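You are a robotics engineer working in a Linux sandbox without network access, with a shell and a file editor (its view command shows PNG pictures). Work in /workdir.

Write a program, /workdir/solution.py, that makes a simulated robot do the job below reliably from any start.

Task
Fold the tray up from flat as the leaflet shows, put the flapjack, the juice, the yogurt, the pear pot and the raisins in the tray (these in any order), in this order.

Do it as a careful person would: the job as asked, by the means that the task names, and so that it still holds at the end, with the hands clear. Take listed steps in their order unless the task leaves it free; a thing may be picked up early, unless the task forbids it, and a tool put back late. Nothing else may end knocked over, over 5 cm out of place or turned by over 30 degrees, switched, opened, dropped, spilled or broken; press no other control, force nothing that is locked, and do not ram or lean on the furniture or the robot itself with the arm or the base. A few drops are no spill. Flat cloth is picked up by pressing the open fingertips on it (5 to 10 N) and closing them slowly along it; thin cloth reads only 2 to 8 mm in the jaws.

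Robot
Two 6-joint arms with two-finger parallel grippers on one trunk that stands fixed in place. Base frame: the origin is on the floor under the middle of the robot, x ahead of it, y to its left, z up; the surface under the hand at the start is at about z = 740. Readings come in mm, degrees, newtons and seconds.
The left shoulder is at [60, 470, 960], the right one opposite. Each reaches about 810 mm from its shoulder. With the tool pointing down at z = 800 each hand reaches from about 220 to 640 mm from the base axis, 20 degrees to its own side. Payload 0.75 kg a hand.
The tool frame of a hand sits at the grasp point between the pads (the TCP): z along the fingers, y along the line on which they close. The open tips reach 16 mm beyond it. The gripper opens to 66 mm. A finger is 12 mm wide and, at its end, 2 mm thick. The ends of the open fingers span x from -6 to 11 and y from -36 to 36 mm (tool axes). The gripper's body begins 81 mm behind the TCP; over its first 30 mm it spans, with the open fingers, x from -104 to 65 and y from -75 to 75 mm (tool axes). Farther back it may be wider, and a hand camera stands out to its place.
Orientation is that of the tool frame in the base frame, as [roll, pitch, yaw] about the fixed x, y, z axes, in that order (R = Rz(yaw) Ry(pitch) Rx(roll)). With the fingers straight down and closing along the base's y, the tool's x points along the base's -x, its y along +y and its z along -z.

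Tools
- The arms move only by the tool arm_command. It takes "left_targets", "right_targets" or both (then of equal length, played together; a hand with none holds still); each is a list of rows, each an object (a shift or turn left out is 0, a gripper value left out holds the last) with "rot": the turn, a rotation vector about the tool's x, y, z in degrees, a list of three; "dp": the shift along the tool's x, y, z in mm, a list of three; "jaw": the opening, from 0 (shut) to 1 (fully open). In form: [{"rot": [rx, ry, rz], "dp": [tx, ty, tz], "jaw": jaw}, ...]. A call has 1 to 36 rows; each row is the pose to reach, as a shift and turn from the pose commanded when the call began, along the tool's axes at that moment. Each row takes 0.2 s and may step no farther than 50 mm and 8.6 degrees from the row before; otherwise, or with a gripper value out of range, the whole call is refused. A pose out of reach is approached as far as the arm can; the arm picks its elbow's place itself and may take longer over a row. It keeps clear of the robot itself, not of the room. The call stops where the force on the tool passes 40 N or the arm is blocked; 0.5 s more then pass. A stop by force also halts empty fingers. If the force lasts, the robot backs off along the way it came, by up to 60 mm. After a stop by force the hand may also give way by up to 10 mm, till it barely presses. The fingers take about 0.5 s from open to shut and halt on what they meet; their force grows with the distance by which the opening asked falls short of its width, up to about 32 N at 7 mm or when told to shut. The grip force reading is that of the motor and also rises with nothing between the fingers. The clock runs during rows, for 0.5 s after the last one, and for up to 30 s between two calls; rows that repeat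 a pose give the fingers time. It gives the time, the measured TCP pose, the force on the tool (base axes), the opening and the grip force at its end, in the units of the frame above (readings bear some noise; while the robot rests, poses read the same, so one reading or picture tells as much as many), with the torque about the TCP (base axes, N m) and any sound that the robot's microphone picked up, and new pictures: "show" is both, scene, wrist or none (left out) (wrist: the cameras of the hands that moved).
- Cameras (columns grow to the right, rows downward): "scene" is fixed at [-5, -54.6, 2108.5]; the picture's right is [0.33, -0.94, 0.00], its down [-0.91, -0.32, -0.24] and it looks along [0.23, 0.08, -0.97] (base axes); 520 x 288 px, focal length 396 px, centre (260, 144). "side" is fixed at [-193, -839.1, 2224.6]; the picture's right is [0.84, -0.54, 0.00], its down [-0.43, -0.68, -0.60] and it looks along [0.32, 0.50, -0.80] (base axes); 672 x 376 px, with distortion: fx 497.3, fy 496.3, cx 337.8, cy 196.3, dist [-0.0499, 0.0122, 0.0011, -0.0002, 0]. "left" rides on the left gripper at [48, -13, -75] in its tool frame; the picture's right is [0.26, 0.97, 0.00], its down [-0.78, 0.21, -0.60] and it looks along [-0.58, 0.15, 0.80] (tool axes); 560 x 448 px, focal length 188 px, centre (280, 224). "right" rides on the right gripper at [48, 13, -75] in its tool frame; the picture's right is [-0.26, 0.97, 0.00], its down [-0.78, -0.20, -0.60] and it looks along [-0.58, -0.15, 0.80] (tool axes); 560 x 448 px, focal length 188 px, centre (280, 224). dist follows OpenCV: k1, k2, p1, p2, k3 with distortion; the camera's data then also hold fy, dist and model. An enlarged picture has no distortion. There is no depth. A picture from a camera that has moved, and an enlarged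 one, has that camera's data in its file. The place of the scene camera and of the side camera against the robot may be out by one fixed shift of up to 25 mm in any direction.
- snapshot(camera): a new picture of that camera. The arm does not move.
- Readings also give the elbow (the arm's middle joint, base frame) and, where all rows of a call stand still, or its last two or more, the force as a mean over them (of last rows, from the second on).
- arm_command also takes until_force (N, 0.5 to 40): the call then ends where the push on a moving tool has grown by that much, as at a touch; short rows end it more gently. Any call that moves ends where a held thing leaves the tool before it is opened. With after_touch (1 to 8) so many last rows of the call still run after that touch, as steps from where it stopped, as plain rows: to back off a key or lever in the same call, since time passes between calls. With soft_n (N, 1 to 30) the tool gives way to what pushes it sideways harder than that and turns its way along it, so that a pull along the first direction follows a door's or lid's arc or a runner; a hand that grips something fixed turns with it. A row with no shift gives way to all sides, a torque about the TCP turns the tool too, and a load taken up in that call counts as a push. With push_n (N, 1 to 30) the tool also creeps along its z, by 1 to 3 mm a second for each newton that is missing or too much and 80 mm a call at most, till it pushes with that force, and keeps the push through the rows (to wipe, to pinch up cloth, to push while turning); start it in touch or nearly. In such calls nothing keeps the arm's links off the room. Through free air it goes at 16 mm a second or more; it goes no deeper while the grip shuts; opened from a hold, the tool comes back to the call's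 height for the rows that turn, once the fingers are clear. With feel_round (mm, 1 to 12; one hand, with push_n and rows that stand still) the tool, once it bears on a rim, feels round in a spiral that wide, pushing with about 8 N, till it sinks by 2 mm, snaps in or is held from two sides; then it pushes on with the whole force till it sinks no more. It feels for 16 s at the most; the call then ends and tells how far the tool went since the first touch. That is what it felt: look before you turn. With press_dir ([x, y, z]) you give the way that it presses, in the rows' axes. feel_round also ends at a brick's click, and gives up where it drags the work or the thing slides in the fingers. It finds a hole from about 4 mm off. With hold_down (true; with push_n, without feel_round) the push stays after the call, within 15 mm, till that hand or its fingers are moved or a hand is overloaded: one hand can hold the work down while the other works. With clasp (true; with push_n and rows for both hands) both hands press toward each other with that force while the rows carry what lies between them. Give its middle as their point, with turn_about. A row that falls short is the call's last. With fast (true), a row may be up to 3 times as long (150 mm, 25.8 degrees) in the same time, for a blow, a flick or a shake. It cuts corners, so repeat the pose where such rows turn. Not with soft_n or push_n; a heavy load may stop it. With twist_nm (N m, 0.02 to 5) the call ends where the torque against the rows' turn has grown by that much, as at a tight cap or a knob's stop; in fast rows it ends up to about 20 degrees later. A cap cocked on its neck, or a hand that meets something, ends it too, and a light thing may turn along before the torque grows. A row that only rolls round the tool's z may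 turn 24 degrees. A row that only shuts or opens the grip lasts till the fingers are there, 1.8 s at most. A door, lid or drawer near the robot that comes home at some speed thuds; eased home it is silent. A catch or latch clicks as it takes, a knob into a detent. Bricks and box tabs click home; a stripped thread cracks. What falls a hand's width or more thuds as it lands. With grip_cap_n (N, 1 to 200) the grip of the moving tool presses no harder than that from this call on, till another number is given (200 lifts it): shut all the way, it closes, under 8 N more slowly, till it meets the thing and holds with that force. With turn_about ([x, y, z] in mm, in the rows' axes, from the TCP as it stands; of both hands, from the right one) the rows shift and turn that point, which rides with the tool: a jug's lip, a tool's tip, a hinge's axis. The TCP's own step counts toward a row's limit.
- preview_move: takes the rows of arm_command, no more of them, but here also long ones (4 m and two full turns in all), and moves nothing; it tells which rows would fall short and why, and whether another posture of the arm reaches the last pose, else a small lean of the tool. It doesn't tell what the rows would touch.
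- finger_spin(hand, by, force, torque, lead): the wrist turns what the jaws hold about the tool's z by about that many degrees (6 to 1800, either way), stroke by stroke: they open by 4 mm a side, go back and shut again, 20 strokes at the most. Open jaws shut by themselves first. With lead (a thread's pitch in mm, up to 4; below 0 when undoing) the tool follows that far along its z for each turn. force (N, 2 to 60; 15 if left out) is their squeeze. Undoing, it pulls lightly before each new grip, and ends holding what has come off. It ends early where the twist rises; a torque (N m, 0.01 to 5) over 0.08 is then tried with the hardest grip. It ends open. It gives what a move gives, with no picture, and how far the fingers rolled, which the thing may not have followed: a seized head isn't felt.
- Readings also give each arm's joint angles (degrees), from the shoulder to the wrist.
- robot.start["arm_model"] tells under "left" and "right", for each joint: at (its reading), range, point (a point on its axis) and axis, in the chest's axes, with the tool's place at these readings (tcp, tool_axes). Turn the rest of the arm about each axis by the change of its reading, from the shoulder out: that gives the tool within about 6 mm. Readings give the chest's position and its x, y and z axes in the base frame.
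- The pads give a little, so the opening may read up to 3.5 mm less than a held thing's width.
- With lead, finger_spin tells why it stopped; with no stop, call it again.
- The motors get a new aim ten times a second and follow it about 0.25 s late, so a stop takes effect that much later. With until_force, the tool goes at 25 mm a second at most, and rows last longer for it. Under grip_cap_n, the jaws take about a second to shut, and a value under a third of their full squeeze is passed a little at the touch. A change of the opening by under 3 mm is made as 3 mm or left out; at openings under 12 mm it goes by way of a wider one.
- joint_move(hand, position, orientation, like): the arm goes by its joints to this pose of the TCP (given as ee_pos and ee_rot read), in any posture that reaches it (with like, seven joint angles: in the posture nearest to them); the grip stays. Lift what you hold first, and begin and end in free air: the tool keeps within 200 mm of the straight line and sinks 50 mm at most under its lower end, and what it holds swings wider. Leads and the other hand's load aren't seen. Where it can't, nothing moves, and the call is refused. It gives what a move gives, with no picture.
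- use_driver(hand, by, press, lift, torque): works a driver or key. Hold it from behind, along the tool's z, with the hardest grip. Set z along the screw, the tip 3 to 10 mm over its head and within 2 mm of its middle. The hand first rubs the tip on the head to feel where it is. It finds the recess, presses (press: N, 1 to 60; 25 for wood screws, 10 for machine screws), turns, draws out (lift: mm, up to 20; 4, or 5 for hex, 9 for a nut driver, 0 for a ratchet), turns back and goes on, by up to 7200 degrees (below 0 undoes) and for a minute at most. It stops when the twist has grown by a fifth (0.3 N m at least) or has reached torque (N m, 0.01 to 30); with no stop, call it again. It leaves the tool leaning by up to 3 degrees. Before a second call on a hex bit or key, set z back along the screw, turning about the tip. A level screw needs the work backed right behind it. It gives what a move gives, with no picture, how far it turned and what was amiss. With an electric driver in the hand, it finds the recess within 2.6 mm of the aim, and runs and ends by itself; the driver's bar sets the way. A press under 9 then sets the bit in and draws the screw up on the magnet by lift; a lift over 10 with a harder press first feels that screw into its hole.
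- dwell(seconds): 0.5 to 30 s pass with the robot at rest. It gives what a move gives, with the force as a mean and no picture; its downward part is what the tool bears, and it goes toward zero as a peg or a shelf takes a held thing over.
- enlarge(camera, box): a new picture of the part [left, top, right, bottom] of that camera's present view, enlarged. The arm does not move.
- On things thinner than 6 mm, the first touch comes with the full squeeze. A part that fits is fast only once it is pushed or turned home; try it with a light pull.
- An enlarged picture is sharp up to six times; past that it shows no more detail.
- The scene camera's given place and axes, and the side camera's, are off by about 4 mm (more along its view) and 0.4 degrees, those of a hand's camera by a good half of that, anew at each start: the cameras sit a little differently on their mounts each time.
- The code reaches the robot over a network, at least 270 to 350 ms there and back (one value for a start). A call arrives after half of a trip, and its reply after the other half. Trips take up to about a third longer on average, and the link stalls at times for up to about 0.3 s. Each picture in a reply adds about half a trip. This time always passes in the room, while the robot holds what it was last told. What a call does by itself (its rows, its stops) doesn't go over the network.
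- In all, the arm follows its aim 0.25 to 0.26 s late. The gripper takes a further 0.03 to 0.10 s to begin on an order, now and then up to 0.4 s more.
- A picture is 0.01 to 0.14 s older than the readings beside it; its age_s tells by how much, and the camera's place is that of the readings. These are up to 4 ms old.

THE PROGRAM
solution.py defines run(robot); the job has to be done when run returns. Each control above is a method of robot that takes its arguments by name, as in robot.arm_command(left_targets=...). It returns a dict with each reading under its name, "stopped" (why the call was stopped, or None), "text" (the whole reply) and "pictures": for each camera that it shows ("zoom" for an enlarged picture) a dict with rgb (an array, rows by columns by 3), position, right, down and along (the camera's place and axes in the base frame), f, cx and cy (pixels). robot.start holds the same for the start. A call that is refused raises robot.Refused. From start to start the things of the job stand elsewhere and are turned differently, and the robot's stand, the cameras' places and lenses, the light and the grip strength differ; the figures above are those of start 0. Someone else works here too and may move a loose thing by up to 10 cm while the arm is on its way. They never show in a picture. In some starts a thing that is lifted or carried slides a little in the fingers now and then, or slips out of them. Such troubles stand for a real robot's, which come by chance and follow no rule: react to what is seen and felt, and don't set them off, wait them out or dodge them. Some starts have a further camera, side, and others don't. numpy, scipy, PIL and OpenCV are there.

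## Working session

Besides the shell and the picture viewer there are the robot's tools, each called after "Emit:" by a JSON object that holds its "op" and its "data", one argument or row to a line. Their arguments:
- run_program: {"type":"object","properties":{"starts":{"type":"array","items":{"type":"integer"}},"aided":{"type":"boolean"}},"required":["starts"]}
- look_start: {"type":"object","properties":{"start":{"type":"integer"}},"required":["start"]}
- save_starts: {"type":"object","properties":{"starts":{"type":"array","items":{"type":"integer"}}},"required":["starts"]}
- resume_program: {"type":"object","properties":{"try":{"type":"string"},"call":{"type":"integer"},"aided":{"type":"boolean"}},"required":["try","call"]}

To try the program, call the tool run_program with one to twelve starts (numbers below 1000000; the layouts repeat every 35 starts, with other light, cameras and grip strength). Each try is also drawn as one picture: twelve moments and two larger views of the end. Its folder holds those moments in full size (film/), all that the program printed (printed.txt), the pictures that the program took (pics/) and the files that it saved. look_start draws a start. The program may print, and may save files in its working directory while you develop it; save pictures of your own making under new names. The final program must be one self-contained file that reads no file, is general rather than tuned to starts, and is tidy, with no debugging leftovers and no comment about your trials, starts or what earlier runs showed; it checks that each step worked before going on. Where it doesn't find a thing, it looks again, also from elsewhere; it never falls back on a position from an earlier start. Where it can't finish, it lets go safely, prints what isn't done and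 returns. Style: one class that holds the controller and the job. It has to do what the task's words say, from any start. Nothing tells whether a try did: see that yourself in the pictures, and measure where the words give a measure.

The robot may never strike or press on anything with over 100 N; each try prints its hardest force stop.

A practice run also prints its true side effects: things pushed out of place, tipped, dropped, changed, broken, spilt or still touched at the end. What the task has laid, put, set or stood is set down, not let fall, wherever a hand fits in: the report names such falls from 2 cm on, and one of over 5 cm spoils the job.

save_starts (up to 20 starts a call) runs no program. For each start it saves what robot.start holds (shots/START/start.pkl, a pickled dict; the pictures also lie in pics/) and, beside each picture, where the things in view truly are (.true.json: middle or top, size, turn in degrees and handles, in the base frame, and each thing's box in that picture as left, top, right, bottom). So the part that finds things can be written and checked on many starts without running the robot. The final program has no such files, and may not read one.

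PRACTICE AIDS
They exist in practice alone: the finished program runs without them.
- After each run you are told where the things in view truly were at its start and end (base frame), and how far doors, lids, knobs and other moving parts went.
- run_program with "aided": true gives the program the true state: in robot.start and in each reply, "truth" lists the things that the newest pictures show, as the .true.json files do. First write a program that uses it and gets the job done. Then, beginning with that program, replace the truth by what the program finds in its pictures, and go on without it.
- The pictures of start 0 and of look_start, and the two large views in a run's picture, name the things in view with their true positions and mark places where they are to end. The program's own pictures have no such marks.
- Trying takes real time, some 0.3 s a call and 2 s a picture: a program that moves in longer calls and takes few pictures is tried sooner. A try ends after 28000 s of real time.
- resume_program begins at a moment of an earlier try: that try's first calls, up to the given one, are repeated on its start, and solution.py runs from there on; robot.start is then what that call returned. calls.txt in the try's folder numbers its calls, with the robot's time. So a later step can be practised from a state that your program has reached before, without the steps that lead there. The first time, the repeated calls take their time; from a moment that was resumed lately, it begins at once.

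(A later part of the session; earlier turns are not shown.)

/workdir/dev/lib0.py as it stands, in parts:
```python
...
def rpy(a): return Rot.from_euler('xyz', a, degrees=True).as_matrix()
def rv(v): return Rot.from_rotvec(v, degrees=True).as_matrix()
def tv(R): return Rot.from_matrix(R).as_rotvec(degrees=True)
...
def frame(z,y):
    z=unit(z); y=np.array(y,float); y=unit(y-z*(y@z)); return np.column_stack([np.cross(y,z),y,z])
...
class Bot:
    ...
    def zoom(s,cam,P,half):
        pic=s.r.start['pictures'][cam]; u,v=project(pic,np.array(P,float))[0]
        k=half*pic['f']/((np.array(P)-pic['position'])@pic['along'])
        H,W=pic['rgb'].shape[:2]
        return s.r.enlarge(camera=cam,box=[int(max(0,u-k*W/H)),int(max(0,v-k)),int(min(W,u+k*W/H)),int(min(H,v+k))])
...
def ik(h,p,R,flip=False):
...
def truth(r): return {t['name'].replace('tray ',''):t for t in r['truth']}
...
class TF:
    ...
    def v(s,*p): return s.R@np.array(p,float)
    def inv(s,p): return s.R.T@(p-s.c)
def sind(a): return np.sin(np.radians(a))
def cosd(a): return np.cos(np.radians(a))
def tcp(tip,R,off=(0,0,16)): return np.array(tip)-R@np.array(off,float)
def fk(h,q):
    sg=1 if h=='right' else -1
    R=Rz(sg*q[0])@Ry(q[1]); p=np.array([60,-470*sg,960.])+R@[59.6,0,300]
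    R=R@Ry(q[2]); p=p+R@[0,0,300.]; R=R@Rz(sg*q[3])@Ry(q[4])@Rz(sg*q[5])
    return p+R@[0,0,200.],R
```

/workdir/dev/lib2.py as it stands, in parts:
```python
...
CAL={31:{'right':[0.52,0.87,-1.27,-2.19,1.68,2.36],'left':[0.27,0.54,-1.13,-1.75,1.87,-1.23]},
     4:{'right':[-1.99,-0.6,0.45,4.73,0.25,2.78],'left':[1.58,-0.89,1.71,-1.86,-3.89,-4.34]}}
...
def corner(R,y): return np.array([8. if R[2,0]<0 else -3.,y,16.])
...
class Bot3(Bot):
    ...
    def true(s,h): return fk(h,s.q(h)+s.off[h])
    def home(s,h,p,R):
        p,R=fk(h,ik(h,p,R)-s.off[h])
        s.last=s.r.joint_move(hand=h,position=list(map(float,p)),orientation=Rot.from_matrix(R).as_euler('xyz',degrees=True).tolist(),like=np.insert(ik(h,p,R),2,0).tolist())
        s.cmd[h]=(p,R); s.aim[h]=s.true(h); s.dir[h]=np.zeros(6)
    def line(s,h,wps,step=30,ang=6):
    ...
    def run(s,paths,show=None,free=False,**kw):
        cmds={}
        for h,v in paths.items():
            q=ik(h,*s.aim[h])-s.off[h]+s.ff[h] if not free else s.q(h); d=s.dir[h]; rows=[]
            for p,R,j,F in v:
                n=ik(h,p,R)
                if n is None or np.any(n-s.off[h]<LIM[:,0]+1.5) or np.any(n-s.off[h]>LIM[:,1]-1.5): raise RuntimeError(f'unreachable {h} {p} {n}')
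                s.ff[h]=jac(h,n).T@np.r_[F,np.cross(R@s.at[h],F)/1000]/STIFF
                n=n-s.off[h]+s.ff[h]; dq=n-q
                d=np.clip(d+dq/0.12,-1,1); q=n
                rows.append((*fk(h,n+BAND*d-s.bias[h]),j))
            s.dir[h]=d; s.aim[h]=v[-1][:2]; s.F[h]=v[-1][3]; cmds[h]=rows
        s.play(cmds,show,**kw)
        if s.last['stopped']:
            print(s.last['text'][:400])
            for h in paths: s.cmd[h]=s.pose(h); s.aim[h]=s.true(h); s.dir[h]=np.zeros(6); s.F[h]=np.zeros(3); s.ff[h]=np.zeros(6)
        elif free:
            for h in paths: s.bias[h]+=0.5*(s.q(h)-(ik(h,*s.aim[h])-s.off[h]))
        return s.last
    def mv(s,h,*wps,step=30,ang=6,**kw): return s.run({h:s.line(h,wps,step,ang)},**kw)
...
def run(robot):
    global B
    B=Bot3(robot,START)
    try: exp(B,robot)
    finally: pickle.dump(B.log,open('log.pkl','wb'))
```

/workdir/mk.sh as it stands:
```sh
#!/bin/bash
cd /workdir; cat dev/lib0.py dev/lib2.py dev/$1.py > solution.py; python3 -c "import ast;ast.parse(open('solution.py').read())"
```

Emit:
{"op": "run_program", "data": {
  "starts": [31],
  "aided": true
}}

```text
start 31: the program ran to its end; ended at 47 s after 44 calls; force stops 0; side effects: togo is still touched; togo back is still touched; picture: runs/021_start31/film.png
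truly, at the start (base frame, mm): tray middle [396.0, -55.0, 741.0], turned -91.0 degrees; flapjack middle [475.0, -439.0, 751.0], turned 65.0 degrees; tray inside top [400.0, -55.0, 743.0], turned -91.0 degrees; juice middle [430.0, 334.0, 792.0], turned 59.0 degrees; yogurt middle [352.0, -473.0, 783.0], turned -104.0 degrees; pear pot middle [301.0, -353.0, 764.0], turned -169.0 degrees; raisins middle [366.0, 260.0, 776.0], turned 171.0 degrees; tray left outer wall middle [399.0, 85.0, 741.0], turned to 0.0 degrees (shut 90.0, open 0.0); tray right inner wall middle [392.0, -254.0, 741.0], turned to 0.0 degrees (shut 90.0, open 0.0); tray left front ear middle [297.0, 91.0, 741.0], turned to 0.0 degrees (shut 90.0, open 0.0); tray left wall top middle [399.0, 115.0, 741.0], turned to 0.0 degrees (shut 90.0, open 0.0); tray right wall top middle [392.0, -225.0, 741.0], turned to 0.0 degrees (shut 90.0, open 0.0); tray front wall middle [293.0, -53.0, 741.0], turned to 0.0 degrees (shut 90.0, open 0.0); tray left inner wall middle [400.0, 144.0, 741.0], turned to 0.0 degrees (shut 90.0, open 0.0); tray right outer wall middle [393.0, -195.0, 741.0], turned to 0.0 degrees (shut 90.0, open 0.0); tray right front ear middle [291.0, -198.0, 741.0], turned to 0.0 degrees (shut 90.0, open 0.0)
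truly, at the end (base frame, mm): tray middle [393.0, -55.0, 741.0], turned -93.0 degrees; flapjack middle [475.0, -439.0, 751.0], turned 65.0 degrees; tray inside top [397.0, -55.0, 743.0], turned -93.0 degrees; juice middle [430.0, 334.0, 792.0], turned 59.0 degrees; yogurt middle [352.0, -473.0, 783.0], turned -104.0 degrees; pear pot middle [301.0, -353.0, 764.0], turned -169.0 degrees; raisins middle [366.0, 260.0, 776.0], turned 171.0 degrees; tray right back ear middle [488.0, -204.0, 742.0], turned to 0.0 degrees (shut 90.0, open 0.0); tray front wall middle [290.0, -50.0, 742.0], turned to 0.0 degrees (shut 90.0, open 0.0); tray back wall middle [496.0, -60.0, 741.0], turned to -0.0 degrees (shut 90.0, open 0.0); tray right outer wall middle [387.0, -195.0, 742.0], turned to 0.0 degrees (shut 90.0, open 0.0); tray right wall top middle [385.0, -225.0, 742.0], turned to -0.0 degrees (shut 90.0, open 0.0); tray right inner wall middle [384.0, -254.0, 742.0], turned to -0.0 degrees (shut 90.0, open 0.0); tray left outer wall middle [400.0, 85.0, 742.0], turned to 0.1 degrees (shut 90.0, open 0.0); tray right front ear middle [285.0, -194.0, 742.0], turned to 0.1 degrees (shut 90.0, open 0.0); tray left front ear middle [298.0, 94.0, 742.0], turned to 0.0 degrees (shut 90.0, open 0.0)
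truly, parts that move: tray left outer wall turns from 90 (shut) to 0 (open) degrees: 0 at the start, 0 to 0.1 on the way, 0.1 at the end; tray right inner wall turns from 90 (shut) to 0 (open) degrees: 0 at the start, 0 to 0 on the way, -0 at the end; tray left front ear turns from 90 (shut) to 0 (open) degrees: 0 at the start, 0 to 0.1 on the way, 0 at the end; tray left wall top turns from 90 (shut) to 0 (open) degrees: 0 at the start, 0 to 0 on the way, 0 at the end; tray right wall top turns from 90 (shut) to 0 (open) degrees: 0 at the start, 0 to 0 on the way, -0 at the end; tray front wall turns from 90 (shut) to 0 (open) degrees: 0 at the start, 0 to 0 on the way, 0 at the end; tray left inner wall turns from 90 (shut) to 0 (open) degrees: 0 at the start, 0 to 0 on the way, 0 at the end; tray right outer wall turns from 90 (shut) to 0 (open) degrees: 0 at the start, 0 to 0 on the way, 0 at the end
[ 50.5  54.5  68.1  39.3  36.  111.5] [ 50.5  54.5  68.1  39.3  36.  -68.5]
[ 29.3  52.3  67.9  25.1  60.3 106. ]
## hold l tip [ 14.  -18.9   4. ] err [-1.   1.1  1. ] [-0.   0.3 -0.3] F [11.   7.6 22.7] M [ 31. -26.  14.] w 66.0 0.1 
       tray [397.0, -56.0, 741.0] y-91.0 t0 bw=0 fw=0 lfe=0 low=0 rbe=0 rfe=0 riw=-0 row=0 rwt=-0
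## down r tip [ 93.1 136.9  -1.4] err [ 3.1  0.9 -1.4] [-0.1  0.1 -0.3] F [ 2.4  2.5 15. ] M [ 29. -10.  -6.] w 65.3 0.1 
       tray [397.0, -56.0, 741.0] y-91.0 t0 bw=0 fw=0 lfe=0 low=0 rbe=0 rfe=0 riw=-0 row=0 rwt=-0
## in r tip [ 93.9 122.9  -1.2] err [ 3.9 -6.9 -1.2] [-1.9 -0.2  0.3] F [-2.6 14.9  4.6] M [ 57.   2. -14.] w 66.0 0.2 
       tray [394.0, -55.0, 741.0] y-93.0 t0 bw=0 fw=0 lfe=0 low=0 rbe=0 rfe=0 riw=-0 row=0 rwt=-0
1 tip [ 90.4 129.8   0. ] F [ 0.6  9.7 -2.3] M [37. -1. -7.] bw 0.0 [393.0, -55.0, 741.0] 18.9
2 tip [ 90.4 129.8   0.1] F [ 1.2  9.9 -2.2] M [ 39.   1. -14.] bw 0.0 [393.0, -55.0, 741.0] 20.6
3 tip [ 89.6 129.7   1.3] F [-2.2 13.6 -1.9] M [ 35.  -6. -10.] bw -0.0 [393.0, -55.0, 741.0] 22.2
4 tip [ 82.3 119.6   1.9] F [-2.9  7.4  0.2] M [18. -4. -3.] bw -0.0 [393.0, -55.0, 741.0] 23.8
dwell tip [ 82.3 119.6   1.9] F [-2.9  7.4  0.2] M [18. -4. -3.] bw -0.0 [393.0, -55.0, 741.0] 23.8
5 tip [ 82.7 117.6   2.1] F [-1.9  3.7 -0.3] M [27.  6. -5.] bw -0.0 [393.0, -55.0, 741.0] 29.8
6 tip [ 83.  116.    2.1] F [-1.5  3.5 -1.1] M [24.  3. -5.] bw -0.0 [393.0, -55.0, 741.0] 31.4
7 tip [ 83.2 115.8   2. ] F [-1.6  4.2  0.8] M [27. 10. -3.] bw -0.0 [393.0, -55.0, 741.0] 33.0
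8 tip [ 83.3 115.7   1.9] F [-3.7  4.7 -0.3] M [22.  7. -4.] bw -0.0 [393.0, -55.0, 741.0] 34.6
9 tip [ 83.9 114.3   2.1] F [-3.   6.8 -0.1] M [19.  7.  0.] bw -0.0 [393.0, -55.0, 741.0] 36.4
10 tip [ 84.  114.1   1.9] F [-3.   5.2 -1.8] M [17.  6. -6.] bw -0.0 [393.0, -55.0, 741.0] 38.0
11 tip [ 84.2 113.9   1.8] F [-3.5  6.2 -1.3] M [17.  7. -1.] bw -0.0 [393.0, -55.0, 741.0] 39.6
12 tip [ 84.3 113.7   1.8] F [-3.2  4.5 -1.1] M [22.  9. -8.] bw -0.0 [393.0, -55.0, 741.0] 41.2
13 tip [ 84.5 113.5   1.8] F [-3.6  5.4 -1.1] M [15. 12. -5.] bw -0.0 [393.0, -55.0, 741.0] 42.8
14 tip [ 85.1 112.7   2.1] F [-3.2  5.5 -2.1] M [18.  4. -8.] bw -0.0 [393.0, -55.0, 741.0] 44.4
15 tip [ 85.7 111.3   2.3] F [-3.   5.9 -2.3] M [10.  4. -4.] bw -0.0 [393.0, -55.0, 741.0] 46.0
```

```bash
cd /workdir && cat > dev/e13.py <<'E'
START=31
def exp(b,robot):
    T=TF(robot.start); h='right'
    RL=frame(T.v(sind(35),0,-cosd(35)),T.v(0,1,0)); ol=corner(RL,0); b.at['left']=ol
    R0=frame([0,0,-1],T.v(-sind(6),-cosd(6),0)); off=np.array((2.5,0,16))
    b.home('left',T(-60,0,200),RL); b.home(h,T(174,100,200),R0)
    b.run({'left':b.line('left',[(tcp(T(0,-25,25),RL,ol),RL,1)]),h:b.line(h,[(tcp(T(176.5,101,40),R0,off),R0,46/66)])},free=True)
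    b.mv('left',(tcp(T(0,-25,9),RL,ol),),step=5,free=True)
    b.mv('left',(tcp(T(0,-25,3),RL,ol),),(None,None,None,[0,0,-14]),step=3)
    T=TF(robot.snapshot(camera='right'))
    def brief(tag,o=off):
        r=robot.snapshot(camera=h); t=truth(r); p,R=b.true(h); a,A=b.aim[h]
        print(tag,'tip',T.inv(p+R@o),'err',T.R.T@(p+R@o-a-A@o),T.R.T@tv(R@A.T),'F',T.R.T@b.last[h+'_ft_force'],'M',np.round(100*T.R.T@b.last[h+'_wrist_torque']),b.last[h+'_grip_width'],'bw',t.get('back wall',{}).get('now'),'ear',t.get('right back ear',{}).get('now'),t.get('tray',{}).get('centre'),t.get('tray',{}).get('yaw'))
    b.mv(h,(tcp(T(176,101,20),R0,off),),step=10,free=True)
    b.mv(h,(tcp(T(176,101,8),R0,off),),step=4,free=True)
    b.mv(h,(tcp(T(176,101,-1.5),R0,off),),step=3); brief('down')
    b.mv(h,(tcp(T(176,98.5,-1.5),R0,off),None,36/66),(None,None,0),(None,None,0)); brief('shut')
    p0,Q0=b.aim[h]; p0=p0+[0,0,1]
    def rot(e,a):
        E=rv(T.v(0,-e,0)); pe=T(110,100,1.4); D=rv(T.v(a,0,0)); pw=T(0,76.5,1.4)
        return pw+D@(pe+E@(p0-pe)-pw),D@E@Q0
    b.mv(h,rot(8,0),ang=3); brief('ear')
    for a in (10,20,30,40,50,58):
        b.mv(h,rot(8,a),ang=3); brief('rot%d'%a)
        if b.last['stopped']: break
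    b.mv(h,(None,None,56/66),(None,None,56/66)); brief('open')
    b.mv(h,(b.aim[h][0]-30*b.aim[h][1][:,2]+[0,0,20],),(b.aim[h][0]+[0,0,90],R0)); brief('up')
    R1=frame(T.v(-0.36,-0.12,-1),T.v(0,-1,0)); o=np.array([2.5,-33,16]); b.at[h]=o
    def arc(a):
        e=np.array([76.5+53.3*cosd(a)+1.5*sind(a),1.4+53.3*sind(a)-1.5*cosd(a)])
        f=np.array([76.5+41*cosd(a)+1.5*sind(a),1.4+41*sind(a)-1.5*cosd(a)])
        y,z=e-[1.5,12] if a<83 else f
        return tcp(T(85,y,max(z,3)),R1,o),R1,1
    b.mv(h,(tcp(T(85,145,80),R1,o),R1,1),(tcp(T(85,140,6),R1,o),),free=True); brief('ready',o)
    last=20
    for a in (60,90,120,140,155):
        b.mv(h,*[arc(k) for k in np.linspace(last,a,8)],step=15); brief('push%d'%a,o)
        back=max(20,0.55*a-22)
        b.mv(h,*[arc(k) for k in np.linspace(a,back,8)],step=15); brief('rel',o); last=back
    robot.dwell(seconds=10); brief('later',o)
    b.zoom('side',T(0,0,30),250);b.zoom('scene',T(0,0,30),250)
E
./mk.sh e13
```

```text
(no output)
```

Emit:
{"op": "run_program", "data": {
  "starts": [31],
  "aided": true
}}

```text
start 31: the program ran to its end; ended at 76 s after 48 calls; force stops 0; side effects: togo is still touched; picture: runs/022_start31/film.png
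truly, at the start (base frame, mm): tray middle [396.0, -55.0, 741.0], turned -91.0 degrees; flapjack middle [475.0, -439.0, 751.0], turned 65.0 degrees; tray inside top [400.0, -55.0, 743.0], turned -91.0 degrees; juice middle [430.0, 334.0, 792.0], turned 59.0 degrees; yogurt middle [352.0, -473.0, 783.0], turned -104.0 degrees; pear pot middle [301.0, -353.0, 764.0], turned -169.0 degrees; raisins middle [366.0, 260.0, 776.0], turned 171.0 degrees; tray left outer wall middle [399.0, 85.0, 741.0], turned to 0.0 degrees (shut 90.0, open 0.0); tray right inner wall middle [392.0, -254.0, 741.0], turned to 0.0 degrees (shut 90.0, open 0.0); tray left front ear middle [297.0, 91.0, 741.0], turned to 0.0 degrees (shut 90.0, open 0.0); tray left wall top middle [399.0, 115.0, 741.0], turned to 0.0 degrees (shut 90.0, open 0.0); tray right wall top middle [392.0, -225.0, 741.0], turned to 0.0 degrees (shut 90.0, open 0.0); tray front wall middle [293.0, -53.0, 741.0], turned to 0.0 degrees (shut 90.0, open 0.0); tray left inner wall middle [400.0, 144.0, 741.0], turned to 0.0 degrees (shut 90.0, open 0.0); tray right outer wall middle [393.0, -195.0, 741.0], turned to 0.0 degrees (shut 90.0, open 0.0); tray right front ear middle [291.0, -198.0, 741.0], turned to 0.0 degrees (shut 90.0, open 0.0)
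truly, at the end (base frame, mm): tray middle [398.0, -54.0, 741.0], turned -89.0 degrees; flapjack middle [475.0, -439.0, 751.0], turned 65.0 degrees; tray inside top [402.0, -54.0, 743.0], turned -89.0 degrees; juice middle [430.0, 334.0, 792.0], turned 59.0 degrees; yogurt middle [352.0, -473.0, 783.0], turned -104.0 degrees; pear pot middle [301.0, -353.0, 764.0], turned -169.0 degrees; raisins middle [366.0, 260.0, 776.0], turned 171.0 degrees; tray front wall middle [295.0, -56.0, 742.0], turned to 0.4 degrees (shut 90.0, open 0.0); tray right back ear middle [502.0, -197.0, 742.0], turned to 0.0 degrees (shut 90.0, open 0.0); tray right outer wall middle [401.0, -194.0, 741.0], turned to -0.0 degrees (shut 90.0, open 0.0); tray back wall middle [501.0, -53.0, 742.0], turned to 0.0 degrees (shut 90.0, open 0.0); tray right wall top middle [401.0, -224.0, 742.0], turned to 0.0 degrees (shut 90.0, open 0.0); tray left outer wall middle [396.0, 86.0, 742.0], turned to 0.1 degrees (shut 90.0, open 0.0); tray right inner wall middle [402.0, -253.0, 742.0], turned to 0.0 degrees (shut 90.0, open 0.0); tray left front ear middle [294.0, 88.0, 742.0], turned to 0.0 degrees (shut 90.0, open 0.0); tray right front ear middle [299.0, -200.0, 742.0], turned to 0.2 degrees (shut 90.0, open 0.0)
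truly, parts that move: tray left outer wall turns from 90 (shut) to 0 (open) degrees: 0 at the start, 0 to 0.1 on the way, 0.1 at the end; tray right inner wall turns from 90 (shut) to 0 (open) degrees: 0 at the start, 0 to 0 on the way, 0 at the end; tray left front ear turns from 90 (shut) to 0 (open) degrees: 0 at the start, 0 to 0 on the way, 0 at the end; tray left wall top turns from 90 (shut) to 0 (open) degrees: 0 at the start, 0 to 0 on the way, 0 at the end; tray right wall top turns from 90 (shut) to 0 (open) degrees: 0 at the start, 0 to 0 on the way, 0 at the end; tray front wall turns from 90 (shut) to 0 (open) degrees: 0 at the start, 0 to 0.4 on the way, 0.4 at the end; tray left inner wall turns from 90 (shut) to 0 (open) degrees: 0 at the start, 0 to 0 on the way, 0 at the end; tray right outer wall turns from 90 (shut) to 0 (open) degrees: 0 at the start, 0 to 0.2 on the way, -0 at the end
0.03, -0.02]
left_grip_width: 66.0
left_finger_force: 0.1
left_joint angles: [52.0, 50.4, 0.0, 76.2, 43.2, 31.2, -69.5]
left_elbow: [226.0, 257.9, 1104.9]
right_ee_pos: [476.8, -228.0, 767.9]
right_ee_rot: [-160.3, -4.4, -98.6]
right_ft_force: [1.4, 0.9, -0.3]
right
rot20 tip [175.4  92.1  12.9] err [-0. -0. -0.] [0. 0. 0.] F [-0.9  1.4 -0.3] M [-8. -5. -3.] 0.0 bw 0.0 ear 0.0 [398.0, -54.0, 741.0] -89.0
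open tip [174.6  91.7  13. ] err [-0.7 -0.5  0. ] [-0.3  0.2 -0.1] F [ 1.3 -1.2 -2.3] M [12. 13.  5.] 55.6 bw 0.0 ear 0.0 [398.0, -54.0, 741.0] -89.0
up tip [170.3  88.5 111.1] err [-2.7  1.7  9.5] [0.7 0.8 0.3] F [ 1.6 -4.2 -0.5] M [ 7.  4. -1.] 55.6 bw 0.0 ear 0.0 [398.0, -54.0, 741.0] -89.0
ready tip [ 80.7 141.2  14.3] err [-4.3  1.2  8.3] [0.3 0.7 0.4] F [-1.2  1.1  1.8] M [-11. -10.   7.] 63.7 bw 0.0 ear -0.0 [398.0, -54.0, 741.0] -89.0
push60 tip [ 85.3 103.   35.6] err [0.3 0.  0.8] [-0.2  0.2  0.1] F [-3.7  6.2 -2.5] M [-11.  -4.   7.] 63.7 bw -0.0 ear 0.0 [398.0, -54.0, 741.0] -89.0
rel tip [ 83.1 127.5  10.9] err [-1.9  1.9  4.7] [0.4 0.2 0.3] F [ 2.6 -5.   1.9] M [-12.  -3.   4.] 63.7 bw -0.0 ear 0.0 [398.0, -54.0, 741.0] -89.0
push90 tip [84.1 77.9 44.2] err [-0.9 -0.1  1.8] [0.  0.1 0.3] F [-2.6  5.8 -2.6] M [-13.  -7.   9.] 63.7 bw -0.0 ear 0.0 [398.0, -54.0, 741.0] -89.0
rel tip [ 83.4 125.3  18.8] err [-1.6  2.3  6.1] [0.3 0.3 0.1] F [ 2.7 -5.   0.6] M [12.  6. -7.] 63.7 bw -0.0 ear 0.0 [398.0, -54.0, 741.0] -89.0
push120 tip [84.4 57.8 39.2] err [-0.6  0.5  1.5] [ 0.   0.3 -0.1] F [-2.5  4.7 -2.5] M [-13.  -6.   4.] 63.7 bw -0.0 ear 0.0 [398.0, -54.0, 741.0] -89.0
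rel tip [ 82.6 114.2  31.3] err [-2.4 -0.2  6. ] [0.5 0.6 0. ] F [ 2.6 -4.7  0.9] M [ 11.   6. -11.] 63.7 bw -0.0 ear 0.0 [398.0, -54.0, 741.0] -89.0
push140 tip [84.1 46.5 32.1] err [-0.9  0.4  3.2] [-0.1  0.4  0.3] F [-2.5  5.7 -2.3] M [-11.  -8.   4.] 63.7 bw -0.0 ear 0.0 [398.0, -54.0, 741.0] -89.0
rel tip [ 82.9 108.3  37.8] err [-2.1  1.5  5.6] [0.4 0.3 0.4] F [ 2.4 -5.1  1.1] M [13.  4. -9.] 63.7 bw 0.0 ear 0.0 [398.0, -54.0, 741.0] -89.0
push155 tip [82.6 42.6 26.5] err [-2.4  2.7  6.4] [0.3 0.3 0.1] F [0.2 0.8 2.5] M [-13.  -7.   8.] 63.7 bw 0.0 ear 0.0 [398.0, -54.0, 741.0] -89.0
rel tip [ 83.1 101.6  42.1] err [-1.9  1.3  5.8] [0.3 0.2 0.1] F [ 2.7 -4.3  0.8] M [ 9.  7. -9.] 63.7 bw 0.0 ear 0.0 [398.0, -54.0, 741.0] -89.0
later tip [ 83.1 101.6  42.1] err [-1.9  1.3  5.8] [0.3 0.2 0.1] F [ 2.7 -4.3  0.8] M [ 9.  7. -9.] 63.7 bw 0.0 ear 0.0 [398.0, -54.0, 741.0] -89.0
```

```bash
cd /workdir && head -7 runs/022_start31/printed.txt; cd runs/022_start31/pics; ls | grep png | tr '\n' ' '; python3 - <<'E'
from PIL import Image
import glob
fs=sorted(glob.glob('*_right.png'))[2:6]
W=Image.new('RGB',(1400,1120))
for i,f in enumerate(fs):
    W.paste(Image.open(f).crop((200,110,400,270)).resize((700,560),Image.LANCZOS),((i%2)*700,(i//2)*560))
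W.save('/workdir/v/m.png'); print(fs)
E
```

```text
down tip [176.2 101.9  -1.4] err [0.2 0.9 0.1] [ 0.1 -0.2 -0.3] F [ 3.7 -3.6  7.2] M [-26.  -8.   2.] 46.1 bw 0.0 ear 0.0 [396.0, -55.0, 741.0] -91.0
shut tip [174.6 100.6  -1.1] err [-1.4  2.1  0.4] [ 0.3  0.2 -0.2] F [-4.1  7.7  1.5] M [-19.  -6.  -2.] 35.1 bw 0.4 ear -0.0 [397.0, -55.0, 741.0] -90.0
ear tip [174.7  99.8   7.7] err [-0.9  1.3 -1. ] [ 0.3  0.3 -0.4] F [ 1.6 -2.9  0.7] M [15. 13. -9.] 35.0 bw 0.3 ear 7.4 [397.0, -55.0, 741.0] -90.0
rot10 tip [176.   96.7  10.2] err [ 0.4 -0.2 -2.2] [-0.4  0.2 -0.4] F [-3.4  7.4 -1.7] M [-27.  -3. -11.] 34.8 bw 9.5 ear 6.6 [396.0, -55.0, 741.0] -91.0
   !! stopped in row 4 (right hand): the held thing left the tool; the commanded pose is now the measured one
t: 25.0
left_ee_pos: [374.7, -48.3, 764.5]
000_left.png 000_right.png 000_scene.png 000_side.png 007_right.png 012_right.png 015_right.png 017_right.png 019_right.png 022_right.png 024_right.png 026_right.png 029_right.png 031_right.png 034_right.png 036_right.png 039_right.png 041_right.png 044_right.png 046_right.png 049_right.png 051_right.png 054_right.png 057_right.png 058_zoom.png 059_zoom.png ['012_right.png', '015_right.png', '017_right.png', '019_right.png']
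```

View /workdir/v/m.png

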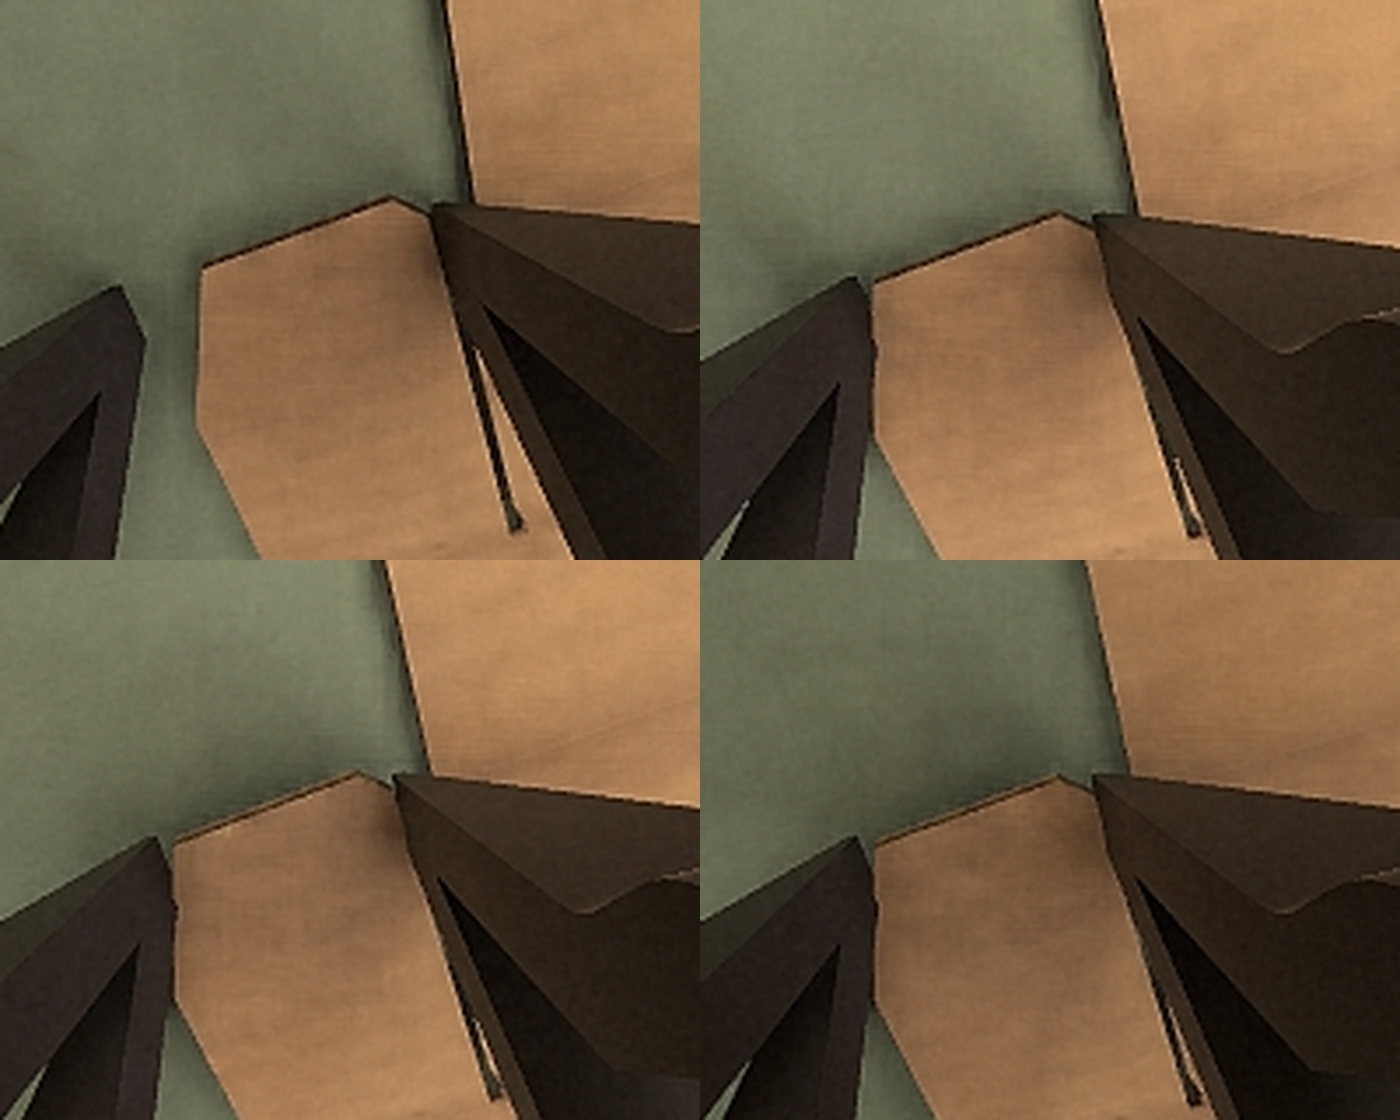

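```bash
cd /workdir && sed -i "s/print(s.last\['text'\]\[:400\])/pass/" dev/lib2.py && cat > dev/e14.py <<'E'
START=31
def exp(b,robot):
    T=TF(robot.start); h='right'
    RL=frame(T.v(sind(35),0,-cosd(35)),T.v(0,1,0)); ol=corner(RL,0); b.at['left']=ol
    R0=frame([0,0,-1],T.v(-sind(6),-cosd(6),0)); off=np.array((2.5,0,16))
    b.home('left',T(-60,0,200),RL); b.home(h,T(174,100,200),R0)
    b.run({'left':b.line('left',[(tcp(T(0,-25,25),RL,ol),RL,1)]),h:b.line(h,[(tcp(T(176.5,101,40),R0,off),R0,46/66)])},free=True)
    b.mv('left',(tcp(T(0,-25,9),RL,ol),),step=5,free=True)
    b.mv('left',(tcp(T(0,-25,3),RL,ol),),(None,None,None,[0,0,-16]),step=3)
    T=TF(robot.snapshot(camera='right'))
    def brief(tag,o=off):
        r=robot.snapshot(camera=h); t=truth(r); p,R=b.true(h); a,A=b.aim[h]
        print(tag,'tip',T.inv(p+R@o),'err',T.R.T@(p+R@o-a-A@o),T.R.T@tv(R@A.T),'F',T.R.T@b.last[h+'_ft_force'],'M',np.round(100*T.R.T@b.last[h+'_wrist_torque']),b.last[h+'_grip_width'],'bw',t.get('back wall',{}).get('now'),'ear',t.get('right back ear',{}).get('now'),t.get('tray',{}).get('centre'),t.get('tray',{}).get('yaw'))
        return t
    b.mv(h,(tcp(T(176,101,20),R0,off),),step=10,free=True)
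    b.mv(h,(tcp(T(176,101,8),R0,off),),step=4,free=True)
    b.mv(h,(tcp(T(176,101,-1.5),R0,off),),step=3)
    b.mv(h,(tcp(T(176,98.5,-1.5),R0,off),None,36/66),(None,None,0),(None,None,0)); brief('shut')
    p0,Q0=b.aim[h]; p0=p0+[0,0,1]
    def rot(e,a,k=1):
        E=rv(T.v(0,-e,0)); pe=T(110,100,1.4); D=rv(T.v(a,0,0)); pw=T(0,76.5,1.4); Q=D@rv(T.v(0,-e*k,0))@Q0
        return pw+D@(pe+E@(p0+14*Q0[:,2]-pe)-pw)-14*Q[:,2],Q
    b.mv(h,*[rot(e,0,.3) for e in (10,20,30,42)],ang=3,step=6); brief('ear')
    b.mv(h,(None,None,58/66),(None,None,58/66)); brief('open')
    R1=frame([0,0,-1],T.v(-sind(2.5),-cosd(2.5),0))
    b.mv(h,(tcp(T(150,101.5,25),R1,off),R1),free=True); b.mv(h,(tcp(T(150,101.5,3.5),R1,off),R1),step=6); brief('deep')
    b.mv(h,(None,None,0),(None,None,0),(None,None,0)); brief('shut')
    p0,Q0=b.aim[h]
    for a in (10,20,30,40,50,58):
        b.mv(h,rot(0,a),ang=3); brief('rot%d'%a)
        if b.last['stopped']: return
    b.mv(h,(None,None,62/66),(None,None,62/66)); brief('open')
    b.mv(h,(b.aim[h][0]-30*b.aim[h][1][:,2]+[0,0,20],),(b.aim[h][0]+[0,0,90],R0)); t=brief('up')
    if t['back wall']['now']<6: return
    R1=frame(T.v(-0.36,-0.15,-1),T.v(0,-1,0)); o=np.array([2.5,-33,16]); b.at[h]=o
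    def arc(a):
        e=np.array([76.5+53.3*cosd(a)+1.5*sind(a),1.4+53.3*sind(a)-1.5*cosd(a)])
        f=np.array([76.5+41*cosd(a)+1.5*sind(a),1.4+41*sind(a)-1.5*cosd(a)])
        y,z=e-[2,12] if a<80 else f
        return tcp(T(80,y,max(z,3)),R1,o),R1,1
    b.mv(h,(tcp(T(80,145,80),R1,o),R1,1),(tcp(T(80,140,6),R1,o),),free=True); brief('ready',o)
    last=20
    for a in (60,90,120,140,155):
        b.mv(h,*[arc(k) for k in np.linspace(last,a,8)],step=15); brief('push%d'%a,o)
        if a==90: robot.dwell(seconds=20)
        back=max(20,0.55*a-22)
        b.mv(h,*[arc(k) for k in np.linspace(a,back,8)],step=15); brief('rel',o); last=back
    robot.dwell(seconds=10); brief('later',o)
    b.zoom('side',T(0,0,30),250);b.zoom('scene',T(0,0,30),250)
E
./mk.sh e14
```

```text
(no output)
```

Emit:
{"op": "run_program", "data": {
  "starts": [31],
  "aided": true
}}

```text
start 31: the program ran to its end; ended at 49 s after 36 calls; force stops 0; side effects: togo is still touched; picture: runs/023_start31/film.png
truly, at the start (base frame, mm): tray middle [396.0, -55.0, 741.0], turned -91.0 degrees; flapjack middle [475.0, -439.0, 751.0], turned 65.0 degrees; tray inside top [400.0, -55.0, 743.0], turned -91.0 degrees; juice middle [430.0, 334.0, 792.0], turned 59.0 degrees; yogurt middle [352.0, -473.0, 783.0], turned -104.0 degrees; pear pot middle [301.0, -353.0, 764.0], turned -169.0 degrees; raisins middle [366.0, 260.0, 776.0], turned 171.0 degrees; tray left outer wall middle [399.0, 85.0, 741.0], turned to 0.0 degrees (shut 90.0, open 0.0); tray right inner wall middle [392.0, -254.0, 741.0], turned to 0.0 degrees (shut 90.0, open 0.0); tray left front ear middle [297.0, 91.0, 741.0], turned to 0.0 degrees (shut 90.0, open 0.0); tray left wall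 top middle [399.0, 115.0, 741.0], turned to 0.0 degrees (shut 90.0, open 0.0); tray right wall top middle [392.0, -225.0, 741.0], turned to 0.0 degrees (shut 90.0, open 0.0); tray front wall middle [293.0, -53.0, 741.0], turned to 0.0 degrees (shut 90.0, open 0.0); tray left inner wall middle [400.0, 144.0, 741.0], turned to 0.0 degrees (shut 90.0, open 0.0); tray right outer wall middle [393.0, -195.0, 741.0], turned to 0.0 degrees (shut 90.0, open 0.0); tray right front ear middle [291.0, -198.0, 741.0], turned to 0.0 degrees (shut 90.0, open 0.0)
truly, at the end (base frame, mm): tray middle [385.0, -59.0, 741.0], turned -96.0 degrees; flapjack middle [475.0, -439.0, 751.0], turned 65.0 degrees; tray inside top [389.0, -59.0, 743.0], turned -96.0 degrees; juice middle [430.0, 334.0, 792.0], turned 59.0 degrees; yogurt middle [352.0, -473.0, 783.0], turned -104.0 degrees; pear pot middle [301.0, -353.0, 764.0], turned -169.0 degrees; raisins middle [366.0, 260.0, 776.0], turned 171.0 degrees; tray front wall middle [283.0, -48.0, 742.0], turned to 0.1 degrees (shut 90.0, open 0.0); tray right back ear middle [471.0, -213.0, 742.0], turned to 0.0 degrees (shut 90.0, open 0.0); tray back wall middle [488.0, -69.0, 742.0], turned to 0.0 degrees (shut 90.0, open 0.0); tray left outer wall middle [400.0, 81.0, 742.0], turned to 0.1 degrees (shut 90.0, open 0.0); tray right outer wall middle [371.0, -197.0, 745.0], turned to 8.3 degrees (shut 90.0, open 0.0); tray right wall top middle [367.0, -227.0, 750.0], turned to -0.8 degrees (shut 90.0, open 0.0); tray left front ear middle [299.0, 96.0, 742.0], turned to 0.1 degrees (shut 90.0, open 0.0); tray right inner wall middle [364.0, -256.0, 753.0], turned to -1.0 degrees (shut 90.0, open 0.0); tray right front ear middle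 [269.0, -191.0, 742.0], turned to 0.0 degrees (shut 90.0, open 0.0)
truly, parts that move: tray left outer wall turns from 90 (shut) to 0 (open) degrees: 0 at the start, 0 to 0.1 on the way, 0.1 at the end; tray right inner wall turns from 90 (shut) to 0 (open) degrees: 0 at the start, -1 to 0 on the way, -1 at the end; tray left front ear turns from 90 (shut) to 0 (open) degrees: 0 at the start, 0 to 0.1 on the way, 0.1 at the end; tray left wall top turns from 90 (shut) to 0 (open) degrees: 0 at the start, 0 to 0 on the way, 0 at the end; tray right wall top turns from 90 (shut) to 0 (open) degrees: 0 at the start, -0.8 to 0.2 on the way, -0.8 at the end; tray front wall turns from 90 (shut) to 0 (open) degrees: 0 at the start, 0 to 0.1 on the way, 0.1 at the end; tray left inner wall turns from 90 (shut) to 0 (open) degrees: 0 at the start, 0 to 0 on the way, 0 at the end; tray right outer wall turns from 90 (shut) to 0 (open) degrees: 0 at the start, 0 to 8.3 on the way, 8.3 at the end
shut tip [170.4  99.8   1.7] err [-5.6  1.3  3.2] [0.4 0.7 0.2] F [-4.4  4.9  3.4] M [-13.  -1.  -1.] 0.0 bw 0.0 ear -0.0 [396.0, -54.0, 741.0] -91.0
ear tip [160.8  98.7  40.4] err [ 0.8  0.2 -2.1] [-0.  -0.2  0.1] F [ 3.2 -5.7  0.6] M [10. 13.  0.] 0.0 bw 0.0 ear -0.0 [396.0, -54.0, 741.0] -91.0
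open tip [160.9  98.7  40.2] err [ 0.9  0.2 -2.3] [-0.1 -0.3 -0.1] F [ 2.3 -3.4  1. ] M [-7. -3. -1.] 57.7 bw 0.0 ear -0.0 [396.0, -54.0, 741.0] -91.0
deep tip [150.3 101.5   4. ] err [0.3 0.  0.5] [ 0.2  0.2 -0. ] F [-0.2 -0.   2.5] M [-12.  -8.  -2.] 57.7 bw 0.0 ear -0.0 [396.0, -54.0, 741.0] -91.0
shut tip [150.3 101.5   3.9] err [0.3 0.  0.4] [ 0.2  0.2 -0. ] F [0.4 0.6 1.2] M [-8. -3. -4.] 0.0 bw 0.0 ear -0.0 [396.0, -54.0, 741.0] -91.0
rot10 tip [150.   99.3   5. ] err [-0.  -1.5 -2.8] [-0.3 -0.1  0.3] F [-3.6  3.9 -1.4] M [-11.  -8.   2.] 0.0 bw -0.0 ear 0.0 [396.0, -54.0, 741.0] -91.0
rot20 tip [149.9  97.8   9.7] err [-0.1 -1.5 -2.2] [-0.4 -0.1 -0.1] F [-3.1  4.6 -1.7] M [-6. -8. -5.] 0.0 bw -0.0 ear 0.0 [396.0, -54.0, 741.0] -91.0
rot30 tip [149.2  96.4  14. ] err [-0.8 -0.7 -1.7] [-0.4 -0.1 -0.1] F [-3.7  3.8 -2.2] M [ -6. -14.  -8.] 0.0 bw -0.0 ear 0.0 [396.0, -54.0, 741.0] -91.0
rot40 tip [149.4  93.8  18.2] err [-0.6 -0.5 -0.8] [-0.4  0.  -0.1] F [-0.8  2.1 -1.1] M [-5. 14.  6.] 0.0 bw -0.0 ear 0.0 [396.0, -54.0, 741.0] -91.0
rot50 tip [149.6  91.7  23.7] err [-0.4  0.8  1.8] [ 0.1  0.1 -0.2] F [-0.   1.2  2.1] M [-14.   7.   4.] 0.0 bw -0.0 ear 0.0 [396.0, -54.0, 741.0] -91.0
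rot58 tip [148.9  88.6  25.1] err [-1.1  0.6  1.4] [-0.1  0.1  0.1] F [0.7 1.  2.1] M [-15.   2.   3.] 0.0 bw -0.0 ear 0.0 [396.0, -54.0, 741.0] -91.0
open tip [149.4  91.4  29.8] err [-0.6  3.5  6. ] [0.9 0.  0.2] F [1.2 2.8 8.9] M [-8. -0.  4.] 60.8 bw 0.0 ear 0.0 [396.0, -54.0, 741.0] -91.0
up tip [149.1  75.3 109.2] err [-0.9  1.1  2.9] [0.4 0.4 0.1] F [ 2.6 -4.5  0.1] M [13.  0. -3.] 62.3 bw 0.0 ear 0.0 [385.0, -59.0, 741.0] -96.0
```

```bash
cd /workdir && cat $(ls -d runs/* | tail -1)/printed.txt | head -12
```

```text
shut tip [170.4  99.8   1.7] err [-5.6  1.3  3.2] [0.4 0.7 0.2] F [-4.4  4.9  3.4] M [-13.  -1.  -1.] 0.0 bw 0.0 ear -0.0 [396.0, -54.0, 741.0] -91.0
ear tip [160.8  98.7  40.4] err [ 0.8  0.2 -2.1] [-0.  -0.2  0.1] F [ 3.2 -5.7  0.6] M [10. 13.  0.] 0.0 bw 0.0 ear -0.0 [396.0, -54.0, 741.0] -91.0
open tip [160.9  98.7  40.2] err [ 0.9  0.2 -2.3] [-0.1 -0.3 -0.1] F [ 2.3 -3.4  1. ] M [-7. -3. -1.] 57.7 bw 0.0 ear -0.0 [396.0, -54.0, 741.0] -91.0
deep tip [150.3 101.5   4. ] err [0.3 0.  0.5] [ 0.2  0.2 -0. ] F [-0.2 -0.   2.5] M [-12.  -8.  -2.] 57.7 bw 0.0 ear -0.0 [396.0, -54.0, 741.0] -91.0
shut tip [150.3 101.5   3.9] err [0.3 0.  0.4] [ 0.2  0.2 -0. ] F [0.4 0.6 1.2] M [-8. -3. -4.] 0.0 bw 0.0 ear -0.0 [396.0, -54.0, 741.0] -91.0
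rot10 tip [150.   99.3   5. ] err [-0.  -1.5 -2.8] [-0.3 -0.1  0.3] F [-3.6  3.9 -1.4] M [-11.  -8.   2.] 0.0 bw -0.0 ear 0.0 [396.0, -54.0, 741.0] -91.0
rot20 tip [149.9  97.8   9.7] err [-0.1 -1.5 -2.2] [-0.4 -0.1 -0.1] F [-3.1  4.6 -1.7] M [-6. -8. -5.] 0.0 bw -0.0 ear 0.0 [396.0, -54.0, 741.0] -91.0
rot30 tip [149.2  96.4  14. ] err [-0.8 -0.7 -1.7] [-0.4 -0.1 -0.1] F [-3.7  3.8 -2.2] M [ -6. -14.  -8.] 0.0 bw -0.0 ear 0.0 [396.0, -54.0, 741.0] -91.0
rot40 tip [149.4  93.8  18.2] err [-0.6 -0.5 -0.8] [-0.4  0.  -0.1] F [-0.8  2.1 -1.1] M [-5. 14.  6.] 0.0 bw -0.0 ear 0.0 [396.0, -54.0, 741.0] -91.0
rot50 tip [149.6  91.7  23.7] err [-0.4  0.8  1.8] [ 0.1  0.1 -0.2] F [-0.   1.2  2.1] M [-14.   7.   4.] 0.0 bw -0.0 ear 0.0 [396.0, -54.0, 741.0] -91.0
rot58 tip [148.9  88.6  25.1] err [-1.1  0.6  1.4] [-0.1  0.1  0.1] F [0.7 1.  2.1] M [-15.   2.   3.] 0.0 bw -0.0 ear 0.0 [396.0, -54.0, 741.0] -91.0
open tip [149.4  91.4  29.8] err [-0.6  3.5  6. ] [0.9 0.  0.2] F [1.2 2.8 8.9] M [-8. -0.  4.] 60.8 bw 0.0 ear 0.0 [396.0, -54.0, 741.0] -91.0
```

```bash
cd /workdir && cat > dev/t7.py <<'E'
import sys
exec(open('dev/lib0.py').read()); exec(open('dev/lib2.py').read())
np.set_printoptions(precision=2)
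for f in sys.argv[3:]:
    L=pickle.load(open(f,'rb')); h=sys.argv[1]; print(f); last=None
    for e in L[:int(sys.argv[2])]:
        q=ik(h,e[h+'_ee_pos'],rpy(e[h+'_ee_rot'])); c=ik(h,*e['cmd'][h]); p,R=fk(h,q+CAL[31][h])
        print(e['t'],'q',q,'cmd-q',c-q,'tip',p+R@[2.5,0,16],'F',e[h+'_ft_force'])
E
python3 dev/t7.py right 7 runs/022_start31/log.pkl runs/023_start31/log.pkl
```

```text
runs/022_start31/log.pkl
6.6 q [ 28.35  39.88  82.85   2.21  57.34 -56.56] cmd-q [-0.19  0.   -0.12 -0.   -0.43 -0.1 ] tip [ 488.23 -236.17  772.02] F [0.2, 1.5, 0.2]
8.3 q [ 28.31  40.02  82.74   2.21  57.31 -56.5 ] cmd-q [-0.15 -0.14 -0.01 -0.   -0.4  -0.16] tip [ 488.72 -236.26  771.31] F [0.7, 1.5, 0.9]
10.2 q [ 28.3   39.99  82.91   2.21  57.17 -56.51] cmd-q [-0.15 -0.11 -0.17 -0.01 -0.26 -0.14] tip [ 488.32 -236.56  770.81] F [0.4, 0.9, 1.2]
12.2 q [ 28.19  41.79  83.04   2.14  54.36 -56.74] cmd-q [-0.1  -0.13 -0.18  0.03 -0.03  0.06] tip [ 491.99 -235.87  754.6 ] F [1.4, 0.1, 2.1]
13.7 q [ 28.21  43.05  82.56   2.08  53.12 -56.22] cmd-q [ 0.07 -0.26 -0.59  0.18 -0.05 -0.13] tip [ 494.88 -234.34  745.78] F [-2.7, -1.3, 1.7]
15.4 q [ 28.31  43.88  82.56   1.92  52.27 -56.05] cmd-q [ 0.   -0.17 -0.51  0.4  -0.22 -0.47] tip [ 494.77 -233.92  738.65] F [-3.7, -3.6, 7.2]
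17.6 q [ 28.44  43.56  83.15   2.21  51.6  -56.2 ] cmd-q [ 0.24 -2.25  0.41  0.11  0.08 -0.11] tip [ 493.51 -232.35  738.88] F [7.8, 4.0, 1.5]
runs/023_start31/log.pkl
6.6 q [ 28.35  39.81  82.95   2.21  57.32 -56.55] cmd-q [-0.2   0.08 -0.21 -0.   -0.4  -0.1 ] tip [ 487.94 -236.27  772.22] F [-0.2, 0.5, 1.8]
8.3 q [ 28.36  39.88  83.02   2.15  57.1  -56.52] cmd-q [-0.2   0.01 -0.28  0.06 -0.18 -0.13] tip [ 488.16 -236.35  771.31] F [0.5, 1.0, 2.5]
10.4 q [ 28.35  39.87  83.04   2.15  57.08 -56.43] cmd-q [-0.19  0.02 -0.3   0.06 -0.17 -0.22] tip [ 488.16 -236.45  771.31] F [1.5, 0.4, 0.9]
12.5 q [ 28.53  41.89  82.92   2.09  54.51 -56.28] cmd-q [ 0.12 -0.17 -0.17  0.16 -0.15  0.03] tip [ 490.57 -233.51  754.31] F [0.5, -1.1, 1.4]
14.1 q [ 28.52  42.88  82.66   2.32  52.95 -56.35] cmd-q [ 0.16 -0.08 -0.71  0.06  0.08  0.07] tip [ 493.81 -231.03  746.84] F [-1.2, -0.9, 1.3]
15.8 q [ 28.75  43.59  82.44   2.4   52.16 -56.28] cmd-q [-0.06  0.22 -0.49 -0.09 -0.06  0.03] tip [ 494.21 -228.22  741.56] F [-6.0, -1.9, 8.8]
17.4 q [ 28.99  43.3   83.     2.72  51.73 -56.35] cmd-q [-0.11 -1.89  0.47 -0.41  0.01  0.39] tip [ 491.8  -226.09  741.72] F [5.0, 4.3, 3.4]
```

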